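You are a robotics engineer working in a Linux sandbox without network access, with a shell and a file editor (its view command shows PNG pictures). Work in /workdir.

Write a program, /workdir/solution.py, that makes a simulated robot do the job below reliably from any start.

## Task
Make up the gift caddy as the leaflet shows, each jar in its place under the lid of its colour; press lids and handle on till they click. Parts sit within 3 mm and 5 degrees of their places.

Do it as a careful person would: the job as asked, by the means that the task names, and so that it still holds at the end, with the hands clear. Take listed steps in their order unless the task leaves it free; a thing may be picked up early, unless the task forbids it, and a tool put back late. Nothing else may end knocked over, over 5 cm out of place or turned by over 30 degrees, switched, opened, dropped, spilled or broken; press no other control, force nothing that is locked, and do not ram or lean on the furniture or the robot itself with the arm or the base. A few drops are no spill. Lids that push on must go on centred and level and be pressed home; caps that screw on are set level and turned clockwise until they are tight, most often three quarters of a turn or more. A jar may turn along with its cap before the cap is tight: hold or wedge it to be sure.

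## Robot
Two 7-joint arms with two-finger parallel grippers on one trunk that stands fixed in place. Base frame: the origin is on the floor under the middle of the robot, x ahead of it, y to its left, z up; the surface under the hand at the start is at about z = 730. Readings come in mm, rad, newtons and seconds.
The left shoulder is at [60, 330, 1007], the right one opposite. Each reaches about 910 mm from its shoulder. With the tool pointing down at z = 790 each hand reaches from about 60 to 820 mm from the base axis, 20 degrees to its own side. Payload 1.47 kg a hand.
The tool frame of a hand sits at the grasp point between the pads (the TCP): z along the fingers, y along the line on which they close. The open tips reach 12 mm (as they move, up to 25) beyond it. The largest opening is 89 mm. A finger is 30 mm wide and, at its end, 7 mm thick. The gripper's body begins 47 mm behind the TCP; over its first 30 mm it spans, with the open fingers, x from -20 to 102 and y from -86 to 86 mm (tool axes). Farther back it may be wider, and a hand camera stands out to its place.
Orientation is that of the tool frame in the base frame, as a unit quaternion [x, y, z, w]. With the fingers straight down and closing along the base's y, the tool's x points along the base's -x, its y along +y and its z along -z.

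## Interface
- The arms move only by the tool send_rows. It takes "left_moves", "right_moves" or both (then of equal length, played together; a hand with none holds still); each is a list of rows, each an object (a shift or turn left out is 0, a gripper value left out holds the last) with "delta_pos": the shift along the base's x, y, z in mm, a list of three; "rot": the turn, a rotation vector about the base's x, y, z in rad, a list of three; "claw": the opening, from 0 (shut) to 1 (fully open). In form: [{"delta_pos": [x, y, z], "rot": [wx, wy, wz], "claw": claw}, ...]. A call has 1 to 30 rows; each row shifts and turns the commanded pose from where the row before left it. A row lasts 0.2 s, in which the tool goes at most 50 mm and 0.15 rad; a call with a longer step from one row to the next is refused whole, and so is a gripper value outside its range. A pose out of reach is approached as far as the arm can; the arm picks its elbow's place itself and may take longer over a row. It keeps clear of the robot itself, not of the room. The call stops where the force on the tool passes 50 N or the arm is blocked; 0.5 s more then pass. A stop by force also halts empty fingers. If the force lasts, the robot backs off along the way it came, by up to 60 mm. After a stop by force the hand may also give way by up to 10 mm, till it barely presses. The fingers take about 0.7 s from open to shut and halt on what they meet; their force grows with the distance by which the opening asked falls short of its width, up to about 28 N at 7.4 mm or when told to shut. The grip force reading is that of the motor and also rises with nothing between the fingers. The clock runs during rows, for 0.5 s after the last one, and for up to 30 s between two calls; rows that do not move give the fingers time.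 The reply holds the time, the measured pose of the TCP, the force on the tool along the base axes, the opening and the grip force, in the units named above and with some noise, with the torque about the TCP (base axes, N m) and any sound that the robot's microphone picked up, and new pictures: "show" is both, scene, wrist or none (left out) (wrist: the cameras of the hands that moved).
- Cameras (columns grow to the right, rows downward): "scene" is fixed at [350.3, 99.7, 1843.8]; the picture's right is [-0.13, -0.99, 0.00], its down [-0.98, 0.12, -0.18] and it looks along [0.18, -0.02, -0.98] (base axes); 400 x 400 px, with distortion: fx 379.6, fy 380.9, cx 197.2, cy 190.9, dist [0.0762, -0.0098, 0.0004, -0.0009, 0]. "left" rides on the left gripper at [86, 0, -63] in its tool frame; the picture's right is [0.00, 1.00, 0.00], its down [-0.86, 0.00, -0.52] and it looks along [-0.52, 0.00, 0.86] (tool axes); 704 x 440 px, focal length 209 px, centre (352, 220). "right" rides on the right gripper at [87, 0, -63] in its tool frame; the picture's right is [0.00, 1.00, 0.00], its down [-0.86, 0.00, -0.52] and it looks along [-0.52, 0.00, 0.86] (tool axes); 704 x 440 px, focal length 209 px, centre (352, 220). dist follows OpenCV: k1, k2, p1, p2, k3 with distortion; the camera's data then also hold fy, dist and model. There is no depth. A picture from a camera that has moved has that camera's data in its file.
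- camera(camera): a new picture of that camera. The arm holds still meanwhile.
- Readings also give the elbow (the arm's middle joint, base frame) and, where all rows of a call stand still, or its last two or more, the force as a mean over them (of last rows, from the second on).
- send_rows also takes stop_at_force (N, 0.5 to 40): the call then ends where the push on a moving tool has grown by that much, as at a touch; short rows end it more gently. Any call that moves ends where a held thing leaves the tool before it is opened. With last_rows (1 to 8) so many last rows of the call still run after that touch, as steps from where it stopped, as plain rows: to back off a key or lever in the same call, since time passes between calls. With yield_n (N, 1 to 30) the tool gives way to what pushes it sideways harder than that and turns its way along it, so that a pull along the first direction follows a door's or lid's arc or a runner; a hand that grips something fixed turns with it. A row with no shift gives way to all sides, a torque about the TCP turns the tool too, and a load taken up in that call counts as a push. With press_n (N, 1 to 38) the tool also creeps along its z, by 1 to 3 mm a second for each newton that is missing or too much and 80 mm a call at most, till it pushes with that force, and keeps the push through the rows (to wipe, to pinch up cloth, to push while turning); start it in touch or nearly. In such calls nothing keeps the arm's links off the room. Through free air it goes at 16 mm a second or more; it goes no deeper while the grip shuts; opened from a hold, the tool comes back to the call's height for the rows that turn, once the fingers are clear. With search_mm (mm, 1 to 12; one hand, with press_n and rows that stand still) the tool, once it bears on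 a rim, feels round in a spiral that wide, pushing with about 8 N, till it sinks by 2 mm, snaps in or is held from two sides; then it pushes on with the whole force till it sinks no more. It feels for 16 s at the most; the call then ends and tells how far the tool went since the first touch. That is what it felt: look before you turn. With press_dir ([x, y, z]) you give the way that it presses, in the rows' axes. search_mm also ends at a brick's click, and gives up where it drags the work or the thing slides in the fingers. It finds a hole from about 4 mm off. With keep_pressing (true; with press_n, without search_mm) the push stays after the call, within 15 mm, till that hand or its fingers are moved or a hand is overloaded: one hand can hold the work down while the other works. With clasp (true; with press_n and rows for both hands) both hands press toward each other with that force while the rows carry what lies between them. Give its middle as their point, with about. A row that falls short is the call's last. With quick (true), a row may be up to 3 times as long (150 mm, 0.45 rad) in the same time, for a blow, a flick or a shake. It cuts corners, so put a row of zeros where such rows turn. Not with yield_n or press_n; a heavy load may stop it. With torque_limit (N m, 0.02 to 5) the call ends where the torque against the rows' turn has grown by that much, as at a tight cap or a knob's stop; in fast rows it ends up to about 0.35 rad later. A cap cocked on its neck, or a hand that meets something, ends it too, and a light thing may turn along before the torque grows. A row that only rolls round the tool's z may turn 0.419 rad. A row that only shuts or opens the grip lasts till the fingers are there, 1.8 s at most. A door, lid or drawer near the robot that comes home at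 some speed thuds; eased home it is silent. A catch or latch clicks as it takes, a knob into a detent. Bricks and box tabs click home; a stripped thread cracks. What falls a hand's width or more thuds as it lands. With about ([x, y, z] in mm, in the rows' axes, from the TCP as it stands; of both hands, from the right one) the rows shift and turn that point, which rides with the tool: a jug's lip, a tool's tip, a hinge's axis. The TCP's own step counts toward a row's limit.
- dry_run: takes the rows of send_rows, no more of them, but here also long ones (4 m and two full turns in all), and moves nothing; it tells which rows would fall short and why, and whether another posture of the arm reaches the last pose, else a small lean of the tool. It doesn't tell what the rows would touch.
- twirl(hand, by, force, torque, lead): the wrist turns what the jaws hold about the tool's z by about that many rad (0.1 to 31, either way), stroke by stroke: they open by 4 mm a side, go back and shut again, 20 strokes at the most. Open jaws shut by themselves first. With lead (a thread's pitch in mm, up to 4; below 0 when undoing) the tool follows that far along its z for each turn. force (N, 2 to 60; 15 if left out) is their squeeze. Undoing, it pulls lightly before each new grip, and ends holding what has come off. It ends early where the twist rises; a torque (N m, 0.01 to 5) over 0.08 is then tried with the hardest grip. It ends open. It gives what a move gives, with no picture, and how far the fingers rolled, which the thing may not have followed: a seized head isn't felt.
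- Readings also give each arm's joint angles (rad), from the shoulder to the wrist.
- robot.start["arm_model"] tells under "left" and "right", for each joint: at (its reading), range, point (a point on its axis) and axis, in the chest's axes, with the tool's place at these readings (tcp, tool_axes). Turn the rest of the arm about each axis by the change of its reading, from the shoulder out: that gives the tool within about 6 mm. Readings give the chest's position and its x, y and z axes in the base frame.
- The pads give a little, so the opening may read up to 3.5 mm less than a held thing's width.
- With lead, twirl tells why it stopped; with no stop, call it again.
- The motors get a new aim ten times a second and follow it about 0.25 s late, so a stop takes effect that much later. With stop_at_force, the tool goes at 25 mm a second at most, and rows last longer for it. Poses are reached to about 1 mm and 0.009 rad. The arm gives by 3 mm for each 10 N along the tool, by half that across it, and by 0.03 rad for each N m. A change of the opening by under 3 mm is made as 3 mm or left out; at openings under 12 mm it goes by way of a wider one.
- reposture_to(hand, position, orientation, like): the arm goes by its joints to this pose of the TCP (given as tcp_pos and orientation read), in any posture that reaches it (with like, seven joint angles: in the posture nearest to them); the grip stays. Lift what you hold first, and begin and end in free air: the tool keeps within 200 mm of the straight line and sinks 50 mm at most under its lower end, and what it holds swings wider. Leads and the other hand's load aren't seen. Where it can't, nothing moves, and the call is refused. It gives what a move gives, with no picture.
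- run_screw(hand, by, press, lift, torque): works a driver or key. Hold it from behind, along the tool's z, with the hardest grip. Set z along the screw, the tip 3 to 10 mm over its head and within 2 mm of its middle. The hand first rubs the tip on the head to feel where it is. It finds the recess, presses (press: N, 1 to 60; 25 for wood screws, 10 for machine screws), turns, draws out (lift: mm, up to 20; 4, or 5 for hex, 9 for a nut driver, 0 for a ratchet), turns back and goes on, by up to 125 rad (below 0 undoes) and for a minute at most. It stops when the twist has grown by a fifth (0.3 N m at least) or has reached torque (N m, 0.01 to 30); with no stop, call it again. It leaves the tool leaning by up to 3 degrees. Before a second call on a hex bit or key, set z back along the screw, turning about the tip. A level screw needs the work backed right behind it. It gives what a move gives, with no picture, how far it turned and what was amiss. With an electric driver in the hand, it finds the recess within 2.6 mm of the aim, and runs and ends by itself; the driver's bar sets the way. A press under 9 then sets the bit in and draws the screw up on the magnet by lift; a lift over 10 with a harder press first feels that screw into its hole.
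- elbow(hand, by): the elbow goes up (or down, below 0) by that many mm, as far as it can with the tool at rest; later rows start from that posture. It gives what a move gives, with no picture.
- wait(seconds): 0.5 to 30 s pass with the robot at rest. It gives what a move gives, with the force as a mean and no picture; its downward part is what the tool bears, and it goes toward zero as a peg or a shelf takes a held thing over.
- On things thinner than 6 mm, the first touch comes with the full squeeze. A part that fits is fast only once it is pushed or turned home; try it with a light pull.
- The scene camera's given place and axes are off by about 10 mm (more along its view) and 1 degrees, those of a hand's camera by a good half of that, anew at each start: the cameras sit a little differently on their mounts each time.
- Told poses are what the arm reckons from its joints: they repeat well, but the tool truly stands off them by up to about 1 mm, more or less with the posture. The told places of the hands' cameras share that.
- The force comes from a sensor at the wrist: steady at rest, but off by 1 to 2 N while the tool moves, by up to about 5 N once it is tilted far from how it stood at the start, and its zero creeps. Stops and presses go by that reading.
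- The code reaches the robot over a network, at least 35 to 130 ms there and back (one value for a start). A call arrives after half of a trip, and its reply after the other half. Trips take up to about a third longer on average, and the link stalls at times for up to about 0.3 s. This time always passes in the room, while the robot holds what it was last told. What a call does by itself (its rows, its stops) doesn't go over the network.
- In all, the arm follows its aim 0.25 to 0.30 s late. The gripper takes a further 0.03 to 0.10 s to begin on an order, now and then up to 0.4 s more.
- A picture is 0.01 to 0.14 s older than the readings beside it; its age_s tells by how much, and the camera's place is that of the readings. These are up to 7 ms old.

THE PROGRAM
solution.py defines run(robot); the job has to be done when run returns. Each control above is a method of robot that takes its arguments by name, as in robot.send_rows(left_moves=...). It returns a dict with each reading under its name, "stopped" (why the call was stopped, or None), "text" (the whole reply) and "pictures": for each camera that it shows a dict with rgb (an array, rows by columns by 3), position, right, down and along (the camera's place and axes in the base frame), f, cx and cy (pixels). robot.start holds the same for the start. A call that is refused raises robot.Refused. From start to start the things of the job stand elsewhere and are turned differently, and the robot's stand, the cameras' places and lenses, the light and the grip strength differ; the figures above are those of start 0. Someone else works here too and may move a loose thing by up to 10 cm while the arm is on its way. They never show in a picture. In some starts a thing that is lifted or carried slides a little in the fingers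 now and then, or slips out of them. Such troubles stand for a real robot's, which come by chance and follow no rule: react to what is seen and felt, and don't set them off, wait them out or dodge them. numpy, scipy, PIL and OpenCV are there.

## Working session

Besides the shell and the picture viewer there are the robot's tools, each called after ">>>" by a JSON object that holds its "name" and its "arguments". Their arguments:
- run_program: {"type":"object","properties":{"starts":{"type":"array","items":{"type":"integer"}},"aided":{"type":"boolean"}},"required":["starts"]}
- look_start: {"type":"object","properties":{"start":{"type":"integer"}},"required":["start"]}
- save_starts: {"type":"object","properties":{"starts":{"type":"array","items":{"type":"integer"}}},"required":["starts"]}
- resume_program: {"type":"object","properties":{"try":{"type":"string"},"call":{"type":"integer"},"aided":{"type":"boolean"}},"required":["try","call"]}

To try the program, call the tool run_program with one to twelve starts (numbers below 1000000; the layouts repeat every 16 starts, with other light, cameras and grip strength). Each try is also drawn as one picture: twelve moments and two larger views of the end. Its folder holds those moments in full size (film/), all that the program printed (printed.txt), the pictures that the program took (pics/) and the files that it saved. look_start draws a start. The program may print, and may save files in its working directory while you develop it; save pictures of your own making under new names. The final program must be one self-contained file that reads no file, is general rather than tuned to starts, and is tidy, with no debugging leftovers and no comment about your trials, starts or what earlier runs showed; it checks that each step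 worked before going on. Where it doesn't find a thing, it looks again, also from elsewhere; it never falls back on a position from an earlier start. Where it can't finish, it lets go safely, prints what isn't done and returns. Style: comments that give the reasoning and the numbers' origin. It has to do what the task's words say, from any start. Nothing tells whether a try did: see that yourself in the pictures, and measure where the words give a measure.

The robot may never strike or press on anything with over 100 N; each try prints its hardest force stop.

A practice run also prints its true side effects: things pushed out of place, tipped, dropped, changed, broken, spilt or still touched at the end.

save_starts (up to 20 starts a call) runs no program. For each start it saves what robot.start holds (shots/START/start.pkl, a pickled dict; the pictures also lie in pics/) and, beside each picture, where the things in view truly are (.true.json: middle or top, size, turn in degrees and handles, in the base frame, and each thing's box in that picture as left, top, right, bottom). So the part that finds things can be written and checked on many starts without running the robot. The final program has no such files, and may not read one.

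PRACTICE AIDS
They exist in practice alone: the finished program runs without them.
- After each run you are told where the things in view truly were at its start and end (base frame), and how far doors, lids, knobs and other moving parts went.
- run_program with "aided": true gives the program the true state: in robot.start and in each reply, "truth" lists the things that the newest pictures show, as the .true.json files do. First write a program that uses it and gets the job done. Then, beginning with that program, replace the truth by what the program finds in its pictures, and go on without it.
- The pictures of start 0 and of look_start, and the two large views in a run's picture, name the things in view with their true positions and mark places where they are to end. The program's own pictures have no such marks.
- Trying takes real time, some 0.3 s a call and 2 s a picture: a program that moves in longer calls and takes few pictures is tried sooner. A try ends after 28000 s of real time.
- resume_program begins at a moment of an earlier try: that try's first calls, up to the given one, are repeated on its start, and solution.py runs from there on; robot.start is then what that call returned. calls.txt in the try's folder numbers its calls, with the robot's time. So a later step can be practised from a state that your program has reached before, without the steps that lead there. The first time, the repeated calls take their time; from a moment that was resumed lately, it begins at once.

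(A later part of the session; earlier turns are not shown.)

>>> {"name": "run_program", "arguments": {"starts": [130,131,132,133,134,135,136,137,138,139,140,141]}}

```text
start 130: the program ran to its end; ended at 914 s after 452 calls; force stops 0; side effects: none; picture: runs/054_start130/film.png
truly, at the start (base frame, mm): gift caddy middle [728.0, 65.0, 753.0], turned 77.0 degrees; long divider middle [590.0, 30.0, 754.0], turned -90.0 degrees; short divider middle [510.0, 30.0, 754.0], turned -90.0 degrees; short divider middle [550.0, 30.0, 754.0], turned -90.0 degrees; red cracker jar middle [443.0, 281.0, 765.0], turned 153.0 degrees; yellow cracker jar middle [681.0, 279.0, 765.0], turned 38.0 degrees; green cracker jar middle [388.0, 385.0, 765.0], turned 70.0 degrees; pink cracker jar middle [383.0, 114.0, 765.0], turned 168.0 degrees; blue cracker jar middle [567.0, 217.0, 765.0], turned 82.0 degrees; orange cracker jar middle [567.0, 388.0, 765.0], turned 28.0 degrees; gift card middle [810.0, 275.0, 768.0], turned -90.0 degrees; red jar lid middle [620.0, -411.0, 737.0], turned -90.0 degrees; yellow jar lid middle [348.0, -103.0, 737.0], turned -143.0 degrees; green jar lid middle [724.0, -396.0, 737.0], turned -96.0 degrees; pink jar lid middle [840.0, -275.0, 737.0], turned -7.0 degrees; blue jar lid middle [801.0, -164.0, 737.0], turned 121.0 degrees
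truly, at the end (base frame, mm): gift caddy middle [704.0, 69.0, 753.0], turned -98.0 degrees; long divider middle [708.0, 69.0, 756.0], turned -98.0 degrees; short divider middle [703.0, 33.0, 756.0], turned -8.0 degrees; short divider middle [714.0, 104.0, 756.0], turned -9.0 degrees; red cracker jar middle [754.0, 136.0, 771.0], turned 153.0 degrees; yellow cracker jar middle [744.0, 62.0, 771.0], turned 8.0 degrees; green cracker jar middle [736.0, -7.0, 771.0], turned 71.0 degrees; pink cracker jar middle [682.0, 145.0, 771.0], turned -179.0 degrees; blue cracker jar middle [672.0, 73.0, 771.0], turned 36.0 degrees; orange cracker jar middle [662.0, 2.0, 771.0], turned -18.0 degrees; gift card middle [630.0, 81.0, 768.0], turned -98.0 degrees; red jar lid middle [754.0, 136.0, 803.0], turned 30.0 degrees; yellow jar lid middle [744.0, 62.0, 803.0], turned -143.0 degrees; green jar lid middle [736.0, -7.0, 803.0], turned 51.0 degrees; pink jar lid middle [682.0, 145.0, 803.0], turned 68.0 degrees; blue jar lid middle [672.0, 73.0, 803.0], turned 133.0 degrees
Trying again: the green lid slipped out of the fingers.

start 131: the program ran to its end; ended at 842 s after 396 calls; force stops 0; side effects: none; picture: runs/054_start131/film.png
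truly, at the start (base frame, mm): gift caddy middle [713.0, 96.0, 753.0], turned -91.0 degrees; long divider middle [590.0, 80.0, 754.0], turned -90.0 degrees; short divider middle [510.0, 80.0, 754.0], turned -90.0 degrees; short divider middle [550.0, 80.0, 754.0], turned -90.0 degrees; red cracker jar middle [891.0, 326.0, 765.0], turned 104.0 degrees; yellow cracker jar middle [447.0, 117.0, 765.0], turned -30.0 degrees; green cracker jar middle [578.0, 252.0, 765.0], turned -165.0 degrees; pink cracker jar middle [475.0, 241.0, 765.0], turned -175.0 degrees; blue cracker jar middle [713.0, 400.0, 765.0], turned -92.0 degrees; orange cracker jar middle [486.0, 381.0, 765.0], turned -46.0 degrees; gift card middle [810.0, 325.0, 768.0], turned -90.0 degrees; red jar lid middle [353.0, -148.0, 737.0], turned 5.0 degrees; yellow jar lid middle [455.0, -99.0, 737.0], turned -161.0 degrees; green jar lid middle [428.0, 24.0, 737.0], turned -127.0 degrees; pink jar lid middle [640.0, -353.0, 737.0], turned -21.0 degrees; blue jar lid middle [614.0, -119.0, 737.0], turned -86.0 degrees
truly, at the end (base frame, mm): gift caddy middle [711.0, 99.0, 753.0], turned -91.0 degrees; long divider middle [715.0, 98.0, 756.0], turned -91.0 degrees; short divider middle [714.0, 63.0, 756.0], turned 179.0 degrees; short divider middle [716.0, 135.0, 756.0], turned -2.0 degrees; red cracker jar middle [753.0, 169.0, 771.0], turned 118.0 degrees; yellow cracker jar middle [751.0, 98.0, 771.0], turned -51.0 degrees; green cracker jar middle [749.0, 26.0, 771.0], turned 166.0 degrees; pink cracker jar middle [680.0, 172.0, 771.0], turned -175.0 degrees; blue cracker jar middle [679.0, 100.0, 771.0], turned -167.0 degrees; orange cracker jar middle [677.0, 27.0, 771.0], turned -91.0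 degrees; gift card middle [635.0, 100.0, 768.0], turned -91.0 degrees; red jar lid middle [753.0, 169.0, 803.0], turned 20.0 degrees; yellow jar lid middle [751.0, 98.0, 803.0], turned -160.0 degrees; green jar lid middle [749.0, 26.0, 803.0], turned -124.0 degrees; pink jar lid middle [680.0, 172.0, 803.0], turned 99.0 degrees; blue jar lid middle [679.0, 100.0, 803.0], turned -87.0 degrees
Trying again: the second short divider slipped out of the fingers.
Trying again: the blue jar has been moved.
Trying again: the handle slipped out of the fingers.
Stopped: no hand can set the handle upright. Not in place: handle.

start 132: the program ran to its end; ended at 988 s after 467 calls; force stops 0; side effects: none; picture: runs/054_start132/film.png
truly, at the start (base frame, mm): gift caddy middle [720.0, 28.0, 753.0], turned -90.0 degrees; long divider middle [590.0, 30.0, 754.0], turned -90.0 degrees; short divider middle [510.0, 30.0, 754.0], turned -90.0 degrees; short divider middle [550.0, 30.0, 754.0], turned -90.0 degrees; red cracker jar middle [747.0, 245.0, 765.0], turned 90.0 degrees; yellow cracker jar middle [650.0, 224.0, 765.0], turned -166.0 degrees; green cracker jar middle [694.0, 361.0, 765.0], turned 23.0 degrees; pink cracker jar middle [420.0, 126.0, 765.0], turned -140.0 degrees; blue cracker jar middle [603.0, 333.0, 765.0], turned 117.0 degrees; orange cracker jar middle [457.0, 234.0, 765.0], turned 142.0 degrees; gift card middle [810.0, 275.0, 768.0], turned -90.0 degrees; red jar lid middle [429.0, 14.0, 737.0], turned 160.0 degrees; yellow jar lid middle [760.0, -206.0, 737.0], turned -22.0 degrees; green jar lid middle [516.0, -142.0, 737.0], turned -119.0 degrees; pink jar lid middle [341.0, -133.0, 737.0], turned -175.0 degrees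; blue jar lid middle [672.0, -172.0, 737.0], turned 78.0 degrees
truly, at the end (base frame, mm): gift caddy middle [716.0, 32.0, 753.0], turned -90.0 degrees; long divider middle [720.0, 32.0, 756.0], turned -90.0 degrees; short divider middle [721.0, -4.0, 756.0], turned 180.0 degrees; short divider middle [721.0, 68.0, 756.0], turned -1.0 degrees; red cracker jar middle [757.0, 103.0, 771.0], turned 90.0 degrees; yellow cracker jar middle [757.0, 31.0, 771.0], turned -1.0 degrees; green cracker jar middle [756.0, -39.0, 771.0], turned -19.0 degrees; pink cracker jar middle [685.0, 104.0, 771.0], turned -140.0 degrees; blue cracker jar middle [685.0, 31.0, 771.0], turned 72.0 degrees; orange cracker jar middle [683.0, -41.0, 771.0], turned 141.0 degrees; gift card middle [641.0, 33.0, 768.0], turned -90.0 degrees; red jar lid middle [757.0, 103.0, 803.0], turned 160.0 degrees; yellow jar lid middle [757.0, 31.0, 803.0], turned 8.0 degrees; green jar lid middle [756.0, -39.0, 803.0], turned -105.0 degrees; pink jar lid middle [685.0, 104.0, 803.0], turned 144.0 degrees; blue jar lid middle [685.0, 31.0, 803.0], turned 107.0 degrees
Trying again: the first short divider slipped out of the fingers.
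Trying again: the yellow jar slipped out of the fingers.
Trying again: the pink lid slipped out of the fingers.

start 133: the program ran to its end; ended at 702 s after 379 calls; force stops 0; side effects: none; picture: runs/054_start133/film.png
truly, at the start (base frame, mm): gift caddy middle [716.0, 76.0, 753.0], turned -89.0 degrees; long divider middle [590.0, 80.0, 754.0], turned -90.0 degrees; short divider middle [510.0, 80.0, 754.0], turned -90.0 degrees; short divider middle [550.0, 80.0, 754.0], turned -90.0 degrees; red cracker jar middle [858.0, 431.0, 765.0], turned -74.0 degrees; yellow cracker jar middle [725.0, 421.0, 765.0], turned -144.0 degrees; green cracker jar middle [386.0, 355.0, 765.0], turned -164.0 degrees; pink cracker jar middle [629.0, 298.0, 765.0], turned -15.0 degrees; blue cracker jar middle [539.0, 262.0, 765.0], turned 118.0 degrees; orange cracker jar middle [520.0, 437.0, 765.0], turned -63.0 degrees; gift card middle [810.0, 325.0, 768.0], turned -90.0 degrees; red jar lid middle [408.0, -163.0, 737.0], turned -160.0 degrees; yellow jar lid middle [433.0, 27.0, 737.0], turned 90.0 degrees; green jar lid middle [694.0, -107.0, 737.0], turned 178.0 degrees; pink jar lid middle [592.0, -122.0, 737.0], turned -103.0 degrees; blue jar lid middle [874.0, -142.0, 737.0], turned 26.0 degrees
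truly, at the end (base frame, mm): gift caddy middle [713.0, 81.0, 753.0], turned -90.0 degrees; long divider middle [718.0, 81.0, 756.0], turned -89.0 degrees; short divider middle [718.0, 45.0, 756.0], turned 0.0 degrees; short divider middle [718.0, 117.0, 756.0], turned 0.0 degrees; red cracker jar middle [753.0, 152.0, 771.0], turned -105.0 degrees; yellow cracker jar middle [754.0, 81.0, 771.0], turned 169.0 degrees; green cracker jar middle [755.0, 10.0, 771.0], turned -150.0 degrees; pink cracker jar middle [681.0, 152.0, 771.0], turned -30.0 degrees; blue cracker jar middle [682.0, 80.0, 771.0], turned 87.0 degrees; orange cracker jar middle [683.0, 9.0, 771.0], turned -125.0 degrees; gift card middle [639.0, 80.0, 768.0], turned -89.0 degrees; red jar lid middle [753.0, 152.0, 803.0], turned -161.0 degrees; yellow jar lid middle [754.0, 81.0, 803.0], turned 90.0 degrees; green jar lid middle [755.0, 10.0, 803.0], turned -153.0 degrees; pink jar lid middle [681.0, 152.0, 803.0], turned -100.0 degrees; blue jar lid middle [682.0, 80.0, 803.0], turned 72.0 degrees

start 134: the program ran to its end; ended at 719 s after 381 calls; force stops 0; side effects: none; picture: runs/054_start134/film.png
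truly, at the start (base frame, mm): gift caddy middle [735.0, 73.0, 753.0], turned -101.0 degrees; long divider middle [590.0, 80.0, 754.0], turned -90.0 degrees; short divider middle [510.0, 80.0, 754.0], turned -90.0 degrees; short divider middle [550.0, 80.0, 754.0], turned -90.0 degrees; red cracker jar middle [744.0, 431.0, 765.0], turned 136.0 degrees; yellow cracker jar middle [444.0, 419.0, 765.0], turned -30.0 degrees; green cracker jar middle [928.0, 368.0, 765.0], turned -70.0 degrees; pink cracker jar middle [446.0, 277.0, 765.0], turned 62.0 degrees; blue cracker jar middle [685.0, 289.0, 765.0], turned -120.0 degrees; orange cracker jar middle [538.0, 451.0, 765.0], turned -163.0 degrees; gift card middle [810.0, 325.0, 768.0], turned -90.0 degrees; red jar lid middle [723.0, -157.0, 737.0], turned 45.0 degrees; yellow jar lid middle [359.0, -149.0, 737.0], turned -102.0 degrees; green jar lid middle [381.0, 89.0, 737.0], turned -79.0 degrees; pink jar lid middle [499.0, -214.0, 737.0], turned 156.0 degrees; blue jar lid middle [593.0, -172.0, 737.0], turned 49.0 degrees
truly, at the end (base frame, mm): gift caddy middle [732.0, 71.0, 753.0], turned -102.0 degrees; long divider middle [736.0, 70.0, 756.0], turned -102.0 degrees; short divider middle [729.0, 35.0, 756.0], turned -11.0 degrees; short divider middle [743.0, 105.0, 756.0], turned -12.0 degrees; red cracker jar middle [786.0, 132.0, 771.0], turned 91.0 degrees; yellow cracker jar middle [771.0, 63.0, 771.0], turned -75.0 degrees; green cracker jar middle [758.0, -8.0, 771.0], turned -56.0 degrees; pink cracker jar middle [716.0, 148.0, 771.0], turned 62.0 degrees; blue cracker jar middle [701.0, 78.0, 771.0], turned 180.0 degrees; orange cracker jar middle [686.0, 6.0, 771.0], turned 122.0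 degrees; gift card middle [657.0, 86.0, 768.0], turned -102.0 degrees; red jar lid middle [786.0, 132.0, 803.0], turned 46.0 degrees; yellow jar lid middle [771.0, 63.0, 803.0], turned -102.0 degrees; green jar lid middle [758.0, -8.0, 803.0], turned -95.0 degrees; pink jar lid middle [716.0, 148.0, 803.0], turned 139.0 degrees; blue jar lid middle [701.0, 78.0, 803.0], turned 64.0 degrees

start 135: the program ran to its end; ended at 733 s after 371 calls; force stops 0; side effects: none; picture: runs/054_start135/film.png
truly, at the start (base frame, mm): gift caddy middle [700.0, 83.0, 753.0], turned -96.0 degrees; long divider middle [590.0, 80.0, 754.0], turned -90.0 degrees; short divider middle [510.0, 80.0, 754.0], turned -90.0 degrees; short divider middle [550.0, 80.0, 754.0], turned -90.0 degrees; red cracker jar middle [864.0, 458.0, 765.0], turned 160.0 degrees; yellow cracker jar middle [541.0, 260.0, 765.0], turned -174.0 degrees; green cracker jar middle [680.0, 339.0, 765.0], turned -125.0 degrees; pink cracker jar middle [400.0, 126.0, 765.0], turned 169.0 degrees; blue cracker jar middle [571.0, 351.0, 765.0], turned -151.0 degrees; orange cracker jar middle [454.0, 290.0, 765.0], turned 171.0 degrees; gift card middle [810.0, 325.0, 768.0], turned -90.0 degrees; red jar lid middle [399.0, -79.0, 737.0], turned -95.0 degrees; yellow jar lid middle [457.0, -198.0, 737.0], turned 22.0 degrees; green jar lid middle [505.0, -98.0, 737.0], turned 51.0 degrees; pink jar lid middle [806.0, -129.0, 737.0], turned 115.0 degrees; blue jar lid middle [716.0, -106.0, 737.0], turned -94.0 degrees
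truly, at the end (base frame, mm): gift caddy middle [696.0, 87.0, 753.0], turned -95.0 degrees; long divider middle [701.0, 86.0, 756.0], turned -95.0 degrees; short divider middle [698.0, 51.0, 756.0], turned -5.0 degrees; short divider middle [704.0, 122.0, 756.0], turned -6.0 degrees; red cracker jar middle [742.0, 155.0, 771.0], turned 130.0 degrees; yellow cracker jar middle [737.0, 83.0, 771.0], turned 156.0 degrees; green cracker jar middle [730.0, 12.0, 771.0], turned -170.0 degrees; pink cracker jar middle [671.0, 161.0, 771.0], turned -176.0 degrees; blue cracker jar middle [666.0, 89.0, 771.0], turned 164.0 degrees; orange cracker jar middle [659.0, 18.0, 771.0], turned 142.0 degrees; gift card middle [622.0, 92.0, 768.0], turned -95.0 degrees; red jar lid middle [742.0, 155.0, 803.0], turned -66.0 degrees; yellow jar lid middle [737.0, 83.0, 803.0], turned 23.0 degrees; green jar lid middle [730.0, 12.0, 803.0], turned 51.0 degrees; pink jar lid middle [671.0, 161.0, 803.0], turned 131.0 degrees; blue jar lid middle [666.0, 89.0, 803.0], turned -94.0 degrees

start 136: the program ran to its end; ended at 482 s after 215 calls; force stops 1, the hardest at 50 N; side effects: none; picture: runs/054_start136/film.png
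truly, at the start (base frame, mm): gift caddy middle [734.0, 100.0, 753.0], turned -92.0 degrees; long divider middle [590.0, 80.0, 754.0], turned -90.0 degrees; short divider middle [510.0, 80.0, 754.0], turned -90.0 degrees; short divider middle [550.0, 80.0, 754.0], turned -90.0 degrees; red cracker jar middle [889.0, 402.0, 765.0], turned -137.0 degrees; yellow cracker jar middle [399.0, 158.0, 765.0], turned 164.0 degrees; green cracker jar middle [631.0, 436.0, 765.0], turned -26.0 degrees; pink cracker jar middle [572.0, 254.0, 765.0], turned 169.0 degrees; blue cracker jar middle [461.0, 344.0, 765.0], turned 160.0 degrees; orange cracker jar middle [680.0, 310.0, 765.0], turned -126.0 degrees; gift card middle [810.0, 325.0, 768.0], turned -90.0 degrees; red jar lid middle [517.0, -90.0, 737.0], turned 31.0 degrees; yellow jar lid middle [636.0, -184.0, 737.0], turned -102.0 degrees; green jar lid middle [721.0, -169.0, 737.0], turned 91.0 degrees; pink jar lid middle [395.0, 27.0, 737.0], turned -55.0 degrees; blue jar lid middle [817.0, -145.0, 737.0], turned 59.0 degrees
truly, at the end (base frame, mm): gift caddy middle [731.0, 101.0, 753.0], turned -92.0 degrees; long divider middle [736.0, 101.0, 756.0], turned -92.0 degrees; short divider middle [735.0, 65.0, 756.0], turned -2.0 degrees; short divider middle [737.0, 137.0, 756.0], turned -2.0 degrees; red cracker jar middle [775.0, 171.0, 771.0], turned -151.0 degrees; yellow cracker jar middle [771.0, 99.0, 771.0], turned 164.0 degrees; green cracker jar middle [769.0, 27.0, 771.0], turned -83.0 degrees; pink cracker jar middle [702.0, 173.0, 771.0], turned 169.0 degrees; blue cracker jar middle [699.0, 101.0, 771.0], turned 115.0 degrees; orange cracker jar middle [720.0, 341.0, 757.0], turned -45.0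 degrees; gift card middle [810.0, 325.0, 768.0], turned -90.0 degrees; red jar lid middle [517.0, -90.0, 737.0], turned 31.0 degrees; yellow jar lid middle [636.0, -184.0, 737.0], turned -102.0 degrees; green jar lid middle [721.0, -169.0, 737.0], turned 91.0 degrees; pink jar lid middle [395.0, 25.0, 737.0], turned -56.0 degrees; blue jar lid middle [817.0, -145.0, 737.0], turned 59.0 degrees
Trying again: the orange jar slipped out of the fingers.
Trying again: something is in the way of the orange jar.
Trying again: the orange jar can't be brought to its place.
Trying again: something is in the way of the orange jar.
Trying again: something is in the way of the orange jar.
Trying again: something is in the way of the orange jar.
Trying again: something is in the way of the orange jar.
Trying again: something is in the way of the orange jar.
Trying again: the left hand didn't get there: stopped in row 13 (left hand): the force on the tool passed its limit at 50 N (the readings are from after the stop); the commanded pose is now the measured one.
Stopped: something is in the way of the orange jar. Not in place: orange jar, red lid, yellow lid, green lid, pink lid, blue lid, orange lid, card, handle.

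start 137: the program ran to its end; ended at 864 s after 448 calls; force stops 0; side effects: none; picture: runs/054_start137/film.png
truly, at the start (base frame, mm): gift caddy middle [737.0, 179.0, 753.0], turned -97.0 degrees; long divider middle [590.0, 180.0, 754.0], turned -90.0 degrees; short divider middle [510.0, 180.0, 754.0], turned -90.0 degrees; short divider middle [550.0, 180.0, 754.0], turned -90.0 degrees; red cracker jar middle [397.0, 261.0, 765.0], turned 0.0 degrees; yellow cracker jar middle [710.0, 534.0, 765.0], turned 124.0 degrees; green cracker jar middle [859.0, 511.0, 765.0], turned 79.0 degrees; pink cracker jar middle [577.0, 481.0, 765.0], turned 89.0 degrees; blue cracker jar middle [520.0, 363.0, 765.0], turned -21.0 degrees; orange cracker jar middle [689.0, 382.0, 765.0], turned -6.0 degrees; gift card middle [810.0, 425.0, 768.0], turned -90.0 degrees; red jar lid middle [563.0, -35.0, 737.0], turned 126.0 degrees; yellow jar lid middle [827.0, -58.0, 737.0], turned 18.0 degrees; green jar lid middle [537.0, 58.0, 737.0], turned -107.0 degrees; pink jar lid middle [370.0, 106.0, 737.0], turned 13.0 degrees; blue jar lid middle [695.0, -25.0, 737.0], turned -94.0 degrees
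truly, at the end (base frame, mm): gift caddy middle [722.0, 184.0, 753.0], turned -98.0 degrees; long divider middle [726.0, 184.0, 756.0], turned -98.0 degrees; short divider middle [721.0, 149.0, 756.0], turned -8.0 degrees; short divider middle [731.0, 219.0, 756.0], turned -8.0 degrees; red cracker jar middle [771.0, 251.0, 771.0], turned 0.0 degrees; yellow cracker jar middle [760.0, 179.0, 771.0], turned 108.0 degrees; green cracker jar middle [752.0, 109.0, 771.0], turned 78.0 degrees; pink cracker jar middle [701.0, 260.0, 771.0], turned 73.0 degrees; blue cracker jar middle [691.0, 188.0, 771.0], turned 9.0 degrees; orange cracker jar middle [682.0, 117.0, 771.0], turned -52.0 degrees; gift card middle [648.0, 194.0, 768.0], turned -98.0 degrees; red jar lid middle [771.0, 251.0, 803.0], turned 141.0 degrees; yellow jar lid middle [760.0, 179.0, 803.0], turned 47.0 degrees; green jar lid middle [752.0, 109.0, 803.0], turned -121.0 degrees; pink jar lid middle [701.0, 260.0, 803.0], turned 12.0 degrees; blue jar lid middle [691.0, 188.0, 803.0], turned -94.0 degrees

start 138: the program ran to its end; ended at 946 s after 458 calls; force stops 0; side effects: none; picture: runs/054_start138/film.png
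truly, at the start (base frame, mm): gift caddy middle [716.0, 80.0, 753.0], turned -90.0 degrees; long divider middle [590.0, 80.0, 754.0], turned -90.0 degrees; short divider middle [510.0, 80.0, 754.0], turned -90.0 degrees; short divider middle [550.0, 80.0, 754.0], turned -90.0 degrees; red cracker jar middle [738.0, 269.0, 765.0], turned -142.0 degrees; yellow cracker jar middle [705.0, 433.0, 765.0], turned -54.0 degrees; green cracker jar middle [882.0, 439.0, 765.0], turned 31.0 degrees; pink cracker jar middle [548.0, 372.0, 765.0], turned 120.0 degrees; blue cracker jar middle [451.0, 433.0, 765.0], turned 26.0 degrees; orange cracker jar middle [382.0, 155.0, 765.0], turned 13.0 degrees; gift card middle [810.0, 325.0, 768.0], turned -90.0 degrees; red jar lid middle [407.0, -86.0, 737.0], turned -165.0 degrees; yellow jar lid middle [753.0, -155.0, 737.0], turned 104.0 degrees; green jar lid middle [434.0, 6.0, 737.0], turned -84.0 degrees; pink jar lid middle [655.0, -119.0, 737.0], turned -88.0 degrees; blue jar lid middle [555.0, -162.0, 737.0], turned -159.0 degrees
truly, at the end (base frame, mm): gift caddy middle [713.0, 83.0, 753.0], turned -90.0 degrees; long divider middle [717.0, 83.0, 756.0], turned -90.0 degrees; short divider middle [717.0, 47.0, 756.0], turned 0.0 degrees; short divider middle [718.0, 119.0, 756.0], turned -1.0 degrees; red cracker jar middle [754.0, 154.0, 771.0], turned -141.0 degrees; yellow cracker jar middle [753.0, 83.0, 771.0], turned -54.0 degrees; green cracker jar middle [754.0, 13.0, 771.0], turned 29.0 degrees; pink cracker jar middle [682.0, 155.0, 771.0], turned -150.0 degrees; blue cracker jar middle [683.0, 82.0, 771.0], turned -34.0 degrees; orange cracker jar middle [681.0, 12.0, 771.0], turned -4.0 degrees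; gift card middle [639.0, 83.0, 768.0], turned -90.0 degrees; red jar lid middle [754.0, 154.0, 803.0], turned -170.0 degrees; yellow jar lid middle [753.0, 83.0, 803.0], turned 133.0 degrees; green jar lid middle [754.0, 13.0, 803.0], turned -81.0 degrees; pink jar lid middle [682.0, 155.0, 803.0], turned -69.0 degrees; blue jar lid middle [683.0, 82.0, 803.0], turned -174.0 degrees
Trying again: the long divider slipped out of the fingers.
Trying again: the yellow jar has been moved.
Trying again: the pink jar slipped out of the fingers.
Trying again: the blue lid slipped out of the fingers.

start 139: the program ran to its end; ended at 776 s after 385 calls; force stops 0; side effects: none; picture: runs/054_start139/film.png
truly, at the start (base frame, mm): gift caddy middle [725.0, 120.0, 753.0], turned -80.0 degrees; long divider middle [590.0, 130.0, 754.0], turned -90.0 degrees; short divider middle [510.0, 130.0, 754.0], turned -90.0 degrees; short divider middle [550.0, 130.0, 754.0], turned -90.0 degrees; red cracker jar middle [553.0, 287.0, 765.0], turned 68.0 degrees; yellow cracker jar middle [423.0, 244.0, 765.0], turned 3.0 degrees; green cracker jar middle [787.0, 517.0, 765.0], turned 150.0 degrees; pink cracker jar middle [604.0, 466.0, 765.0], turned 106.0 degrees; blue cracker jar middle [563.0, 382.0, 765.0], turned -111.0 degrees; orange cracker jar middle [382.0, 350.0, 765.0], turned -29.0 degrees; gift card middle [810.0, 375.0, 768.0], turned -90.0 degrees; red jar lid middle [561.0, -161.0, 737.0], turned -93.0 degrees; yellow jar lid middle [564.0, -70.0, 737.0], turned 153.0 degrees; green jar lid middle [378.0, -108.0, 737.0], turned -171.0 degrees; pink jar lid middle [419.0, 106.0, 737.0], turned 166.0 degrees; blue jar lid middle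 [843.0, -92.0, 737.0], turned 175.0 degrees
truly, at the end (base frame, mm): gift caddy middle [707.0, 124.0, 753.0], turned -98.0 degrees; long divider middle [711.0, 123.0, 756.0], turned -98.0 degrees; short divider middle [706.0, 88.0, 756.0], turned -7.0 degrees; short divider middle [716.0, 159.0, 756.0], turned -8.0 degrees; red cracker jar middle [756.0, 190.0, 771.0], turned 67.0 degrees; yellow cracker jar middle [747.0, 120.0, 771.0], turned -28.0 degrees; green cracker jar middle [737.0, 48.0, 771.0], turned 135.0 degrees; pink cracker jar middle [684.0, 200.0, 771.0], turned 78.0 degrees; blue cracker jar middle [677.0, 129.0, 771.0], turned -157.0 degrees; orange cracker jar middle [666.0, 56.0, 771.0], turned -74.0 degrees; gift card middle [633.0, 134.0, 768.0], turned -97.0 degrees; red jar lid middle [756.0, 190.0, 803.0], turned -34.0 degrees; yellow jar lid middle [747.0, 120.0, 803.0], turned 153.0 degrees; green jar lid middle [737.0, 48.0, 803.0], turned -172.0 degrees; pink jar lid middle [684.0, 200.0, 803.0], turned 151.0 degrees; blue jar lid middle [677.0, 129.0, 803.0], turned -155.0 degrees
Trying again: the pink jar has been moved.

start 140: the program ran to its end; ended at 1054 s after 593 calls; force stops 0; side effects: none; picture: runs/054_start140/film.png
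truly, at the start (base frame, mm): gift caddy middle [733.0, 85.0, 753.0], turned -96.0 degrees; long divider middle [590.0, 80.0, 754.0], turned -90.0 degrees; short divider middle [510.0, 80.0, 754.0], turned -90.0 degrees; short divider middle [550.0, 80.0, 754.0], turned -90.0 degrees; red cracker jar middle [712.0, 303.0, 765.0], turned -167.0 degrees; yellow cracker jar middle [450.0, 312.0, 765.0], turned -145.0 degrees; green cracker jar middle [784.0, 411.0, 765.0], turned 126.0 degrees; pink cracker jar middle [530.0, 210.0, 765.0], turned 67.0 degrees; blue cracker jar middle [574.0, 298.0, 765.0], turned -85.0 degrees; orange cracker jar middle [621.0, 405.0, 765.0], turned -119.0 degrees; gift card middle [810.0, 325.0, 768.0], turned -90.0 degrees; red jar lid middle [372.0, 31.0, 737.0], turned 52.0 degrees; yellow jar lid middle [737.0, -133.0, 737.0], turned 112.0 degrees; green jar lid middle [563.0, -89.0, 737.0], turned -108.0 degrees; pink jar lid middle [433.0, -116.0, 737.0], turned -53.0 degrees; blue jar lid middle [645.0, -146.0, 737.0], turned -91.0 degrees
truly, at the end (base frame, mm): gift caddy middle [731.0, 87.0, 753.0], turned -96.0 degrees; long divider middle [735.0, 87.0, 756.0], turned -96.0 degrees; short divider middle [732.0, 51.0, 756.0], turned -6.0 degrees; short divider middle [739.0, 122.0, 756.0], turned -6.0 degrees; red cracker jar middle [778.0, 154.0, 771.0], turned 179.0 degrees; yellow cracker jar middle [773.0, 83.0, 771.0], turned -174.0 degrees; green cracker jar middle [765.0, 12.0, 771.0], turned 98.0 degrees; pink cracker jar middle [704.0, 161.0, 771.0], turned 66.0 degrees; blue cracker jar middle [698.0, 94.0, 771.0], turned -130.0 degrees; orange cracker jar middle [690.0, 19.0, 771.0], turned -135.0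 degrees; gift card middle [810.0, 325.0, 768.0], turned -90.0 degrees; red jar lid middle [778.0, 154.0, 803.0], turned 53.0 degrees; yellow jar lid middle [773.0, 83.0, 803.0], turned 131.0 degrees; green jar lid middle [765.0, 12.0, 803.0], turned -108.0 degrees; pink jar lid middle [704.0, 161.0, 803.0], turned -52.0 degrees; blue jar lid middle [431.0, 32.0, 737.0], turned -92.0 degrees
Trying again: the caddy has been moved.
Trying again: the blue lid caught on the jar's rim.
Trying again: the blue lid caught on the jar's rim.
Trying again: the blue lid caught on the jar's rim.
Trying again: the blue lid caught on the jar's rim.
Trying again: the blue lid caught on the jar's rim.
Trying again: the blue lid caught on the jar's rim.
Trying again: the blue lid caught on the jar's rim.
Trying again: the blue lid caught on the jar's rim.
Stopped: the blue lid caught on the jar's rim. Not in place: blue lid, orange lid, card, handle.

start 141: the program ran to its end; ended at 810 s after 414 calls; force stops 0; side effects: none; picture: runs/054_start141/film.png
truly, at the start (base frame, mm): gift caddy middle [738.0, 155.0, 753.0], turned -97.0 degrees; long divider middle [590.0, 130.0, 754.0], turned -90.0 degrees; short divider middle [510.0, 130.0, 754.0], turned -90.0 degrees; short divider middle [550.0, 130.0, 754.0], turned -90.0 degrees; red cracker jar middle [746.0, 390.0, 765.0], turned -150.0 degrees; yellow cracker jar middle [653.0, 508.0, 765.0], turned -56.0 degrees; green cracker jar middle [893.0, 452.0, 765.0], turned 14.0 degrees; pink cracker jar middle [495.0, 448.0, 765.0], turned 44.0 degrees; blue cracker jar middle [658.0, 350.0, 765.0], turned 74.0 degrees; orange cracker jar middle [452.0, 248.0, 765.0], turned -175.0 degrees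; gift card middle [810.0, 375.0, 768.0], turned -90.0 degrees; red jar lid middle [717.0, -40.0, 737.0], turned 14.0 degrees; yellow jar lid middle [783.0, -158.0, 737.0], turned 165.0 degrees; green jar lid middle [612.0, -153.0, 737.0], turned -109.0 degrees; pink jar lid middle [386.0, -52.0, 737.0], turned 114.0 degrees; blue jar lid middle [600.0, -311.0, 737.0], turned -88.0 degrees
truly, at the end (base frame, mm): gift caddy middle [735.0, 158.0, 753.0], turned -97.0 degrees; long divider middle [739.0, 157.0, 756.0], turned -97.0 degrees; short divider middle [735.0, 122.0, 756.0], turned -7.0 degrees; short divider middle [744.0, 193.0, 756.0], turned -8.0 degrees; red cracker jar middle [784.0, 224.0, 771.0], turned -151.0 degrees; yellow cracker jar middle [774.0, 153.0, 771.0], turned -142.0 degrees; green cracker jar middle [765.0, 83.0, 771.0], turned -7.0 degrees; pink cracker jar middle [713.0, 234.0, 771.0], turned 28.0 degrees; blue cracker jar middle [703.0, 163.0, 771.0], turned 29.0 degrees; orange cracker jar middle [694.0, 90.0, 771.0], turned 154.0 degrees; gift card middle [661.0, 168.0, 768.0], turned -97.0 degrees; red jar lid middle [784.0, 224.0, 803.0], turned 10.0 degrees; yellow jar lid middle [774.0, 153.0, 803.0], turned -135.0 degrees; green jar lid middle [765.0, 83.0, 803.0], turned -79.0 degrees; pink jar lid middle [713.0, 234.0, 803.0], turned 114.0 degrees; blue jar lid middle [703.0, 163.0, 803.0], turned 43.0 degrees
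Trying again: the red jar has been moved.
Trying again: the blue lid slipped out of the fingers.
```

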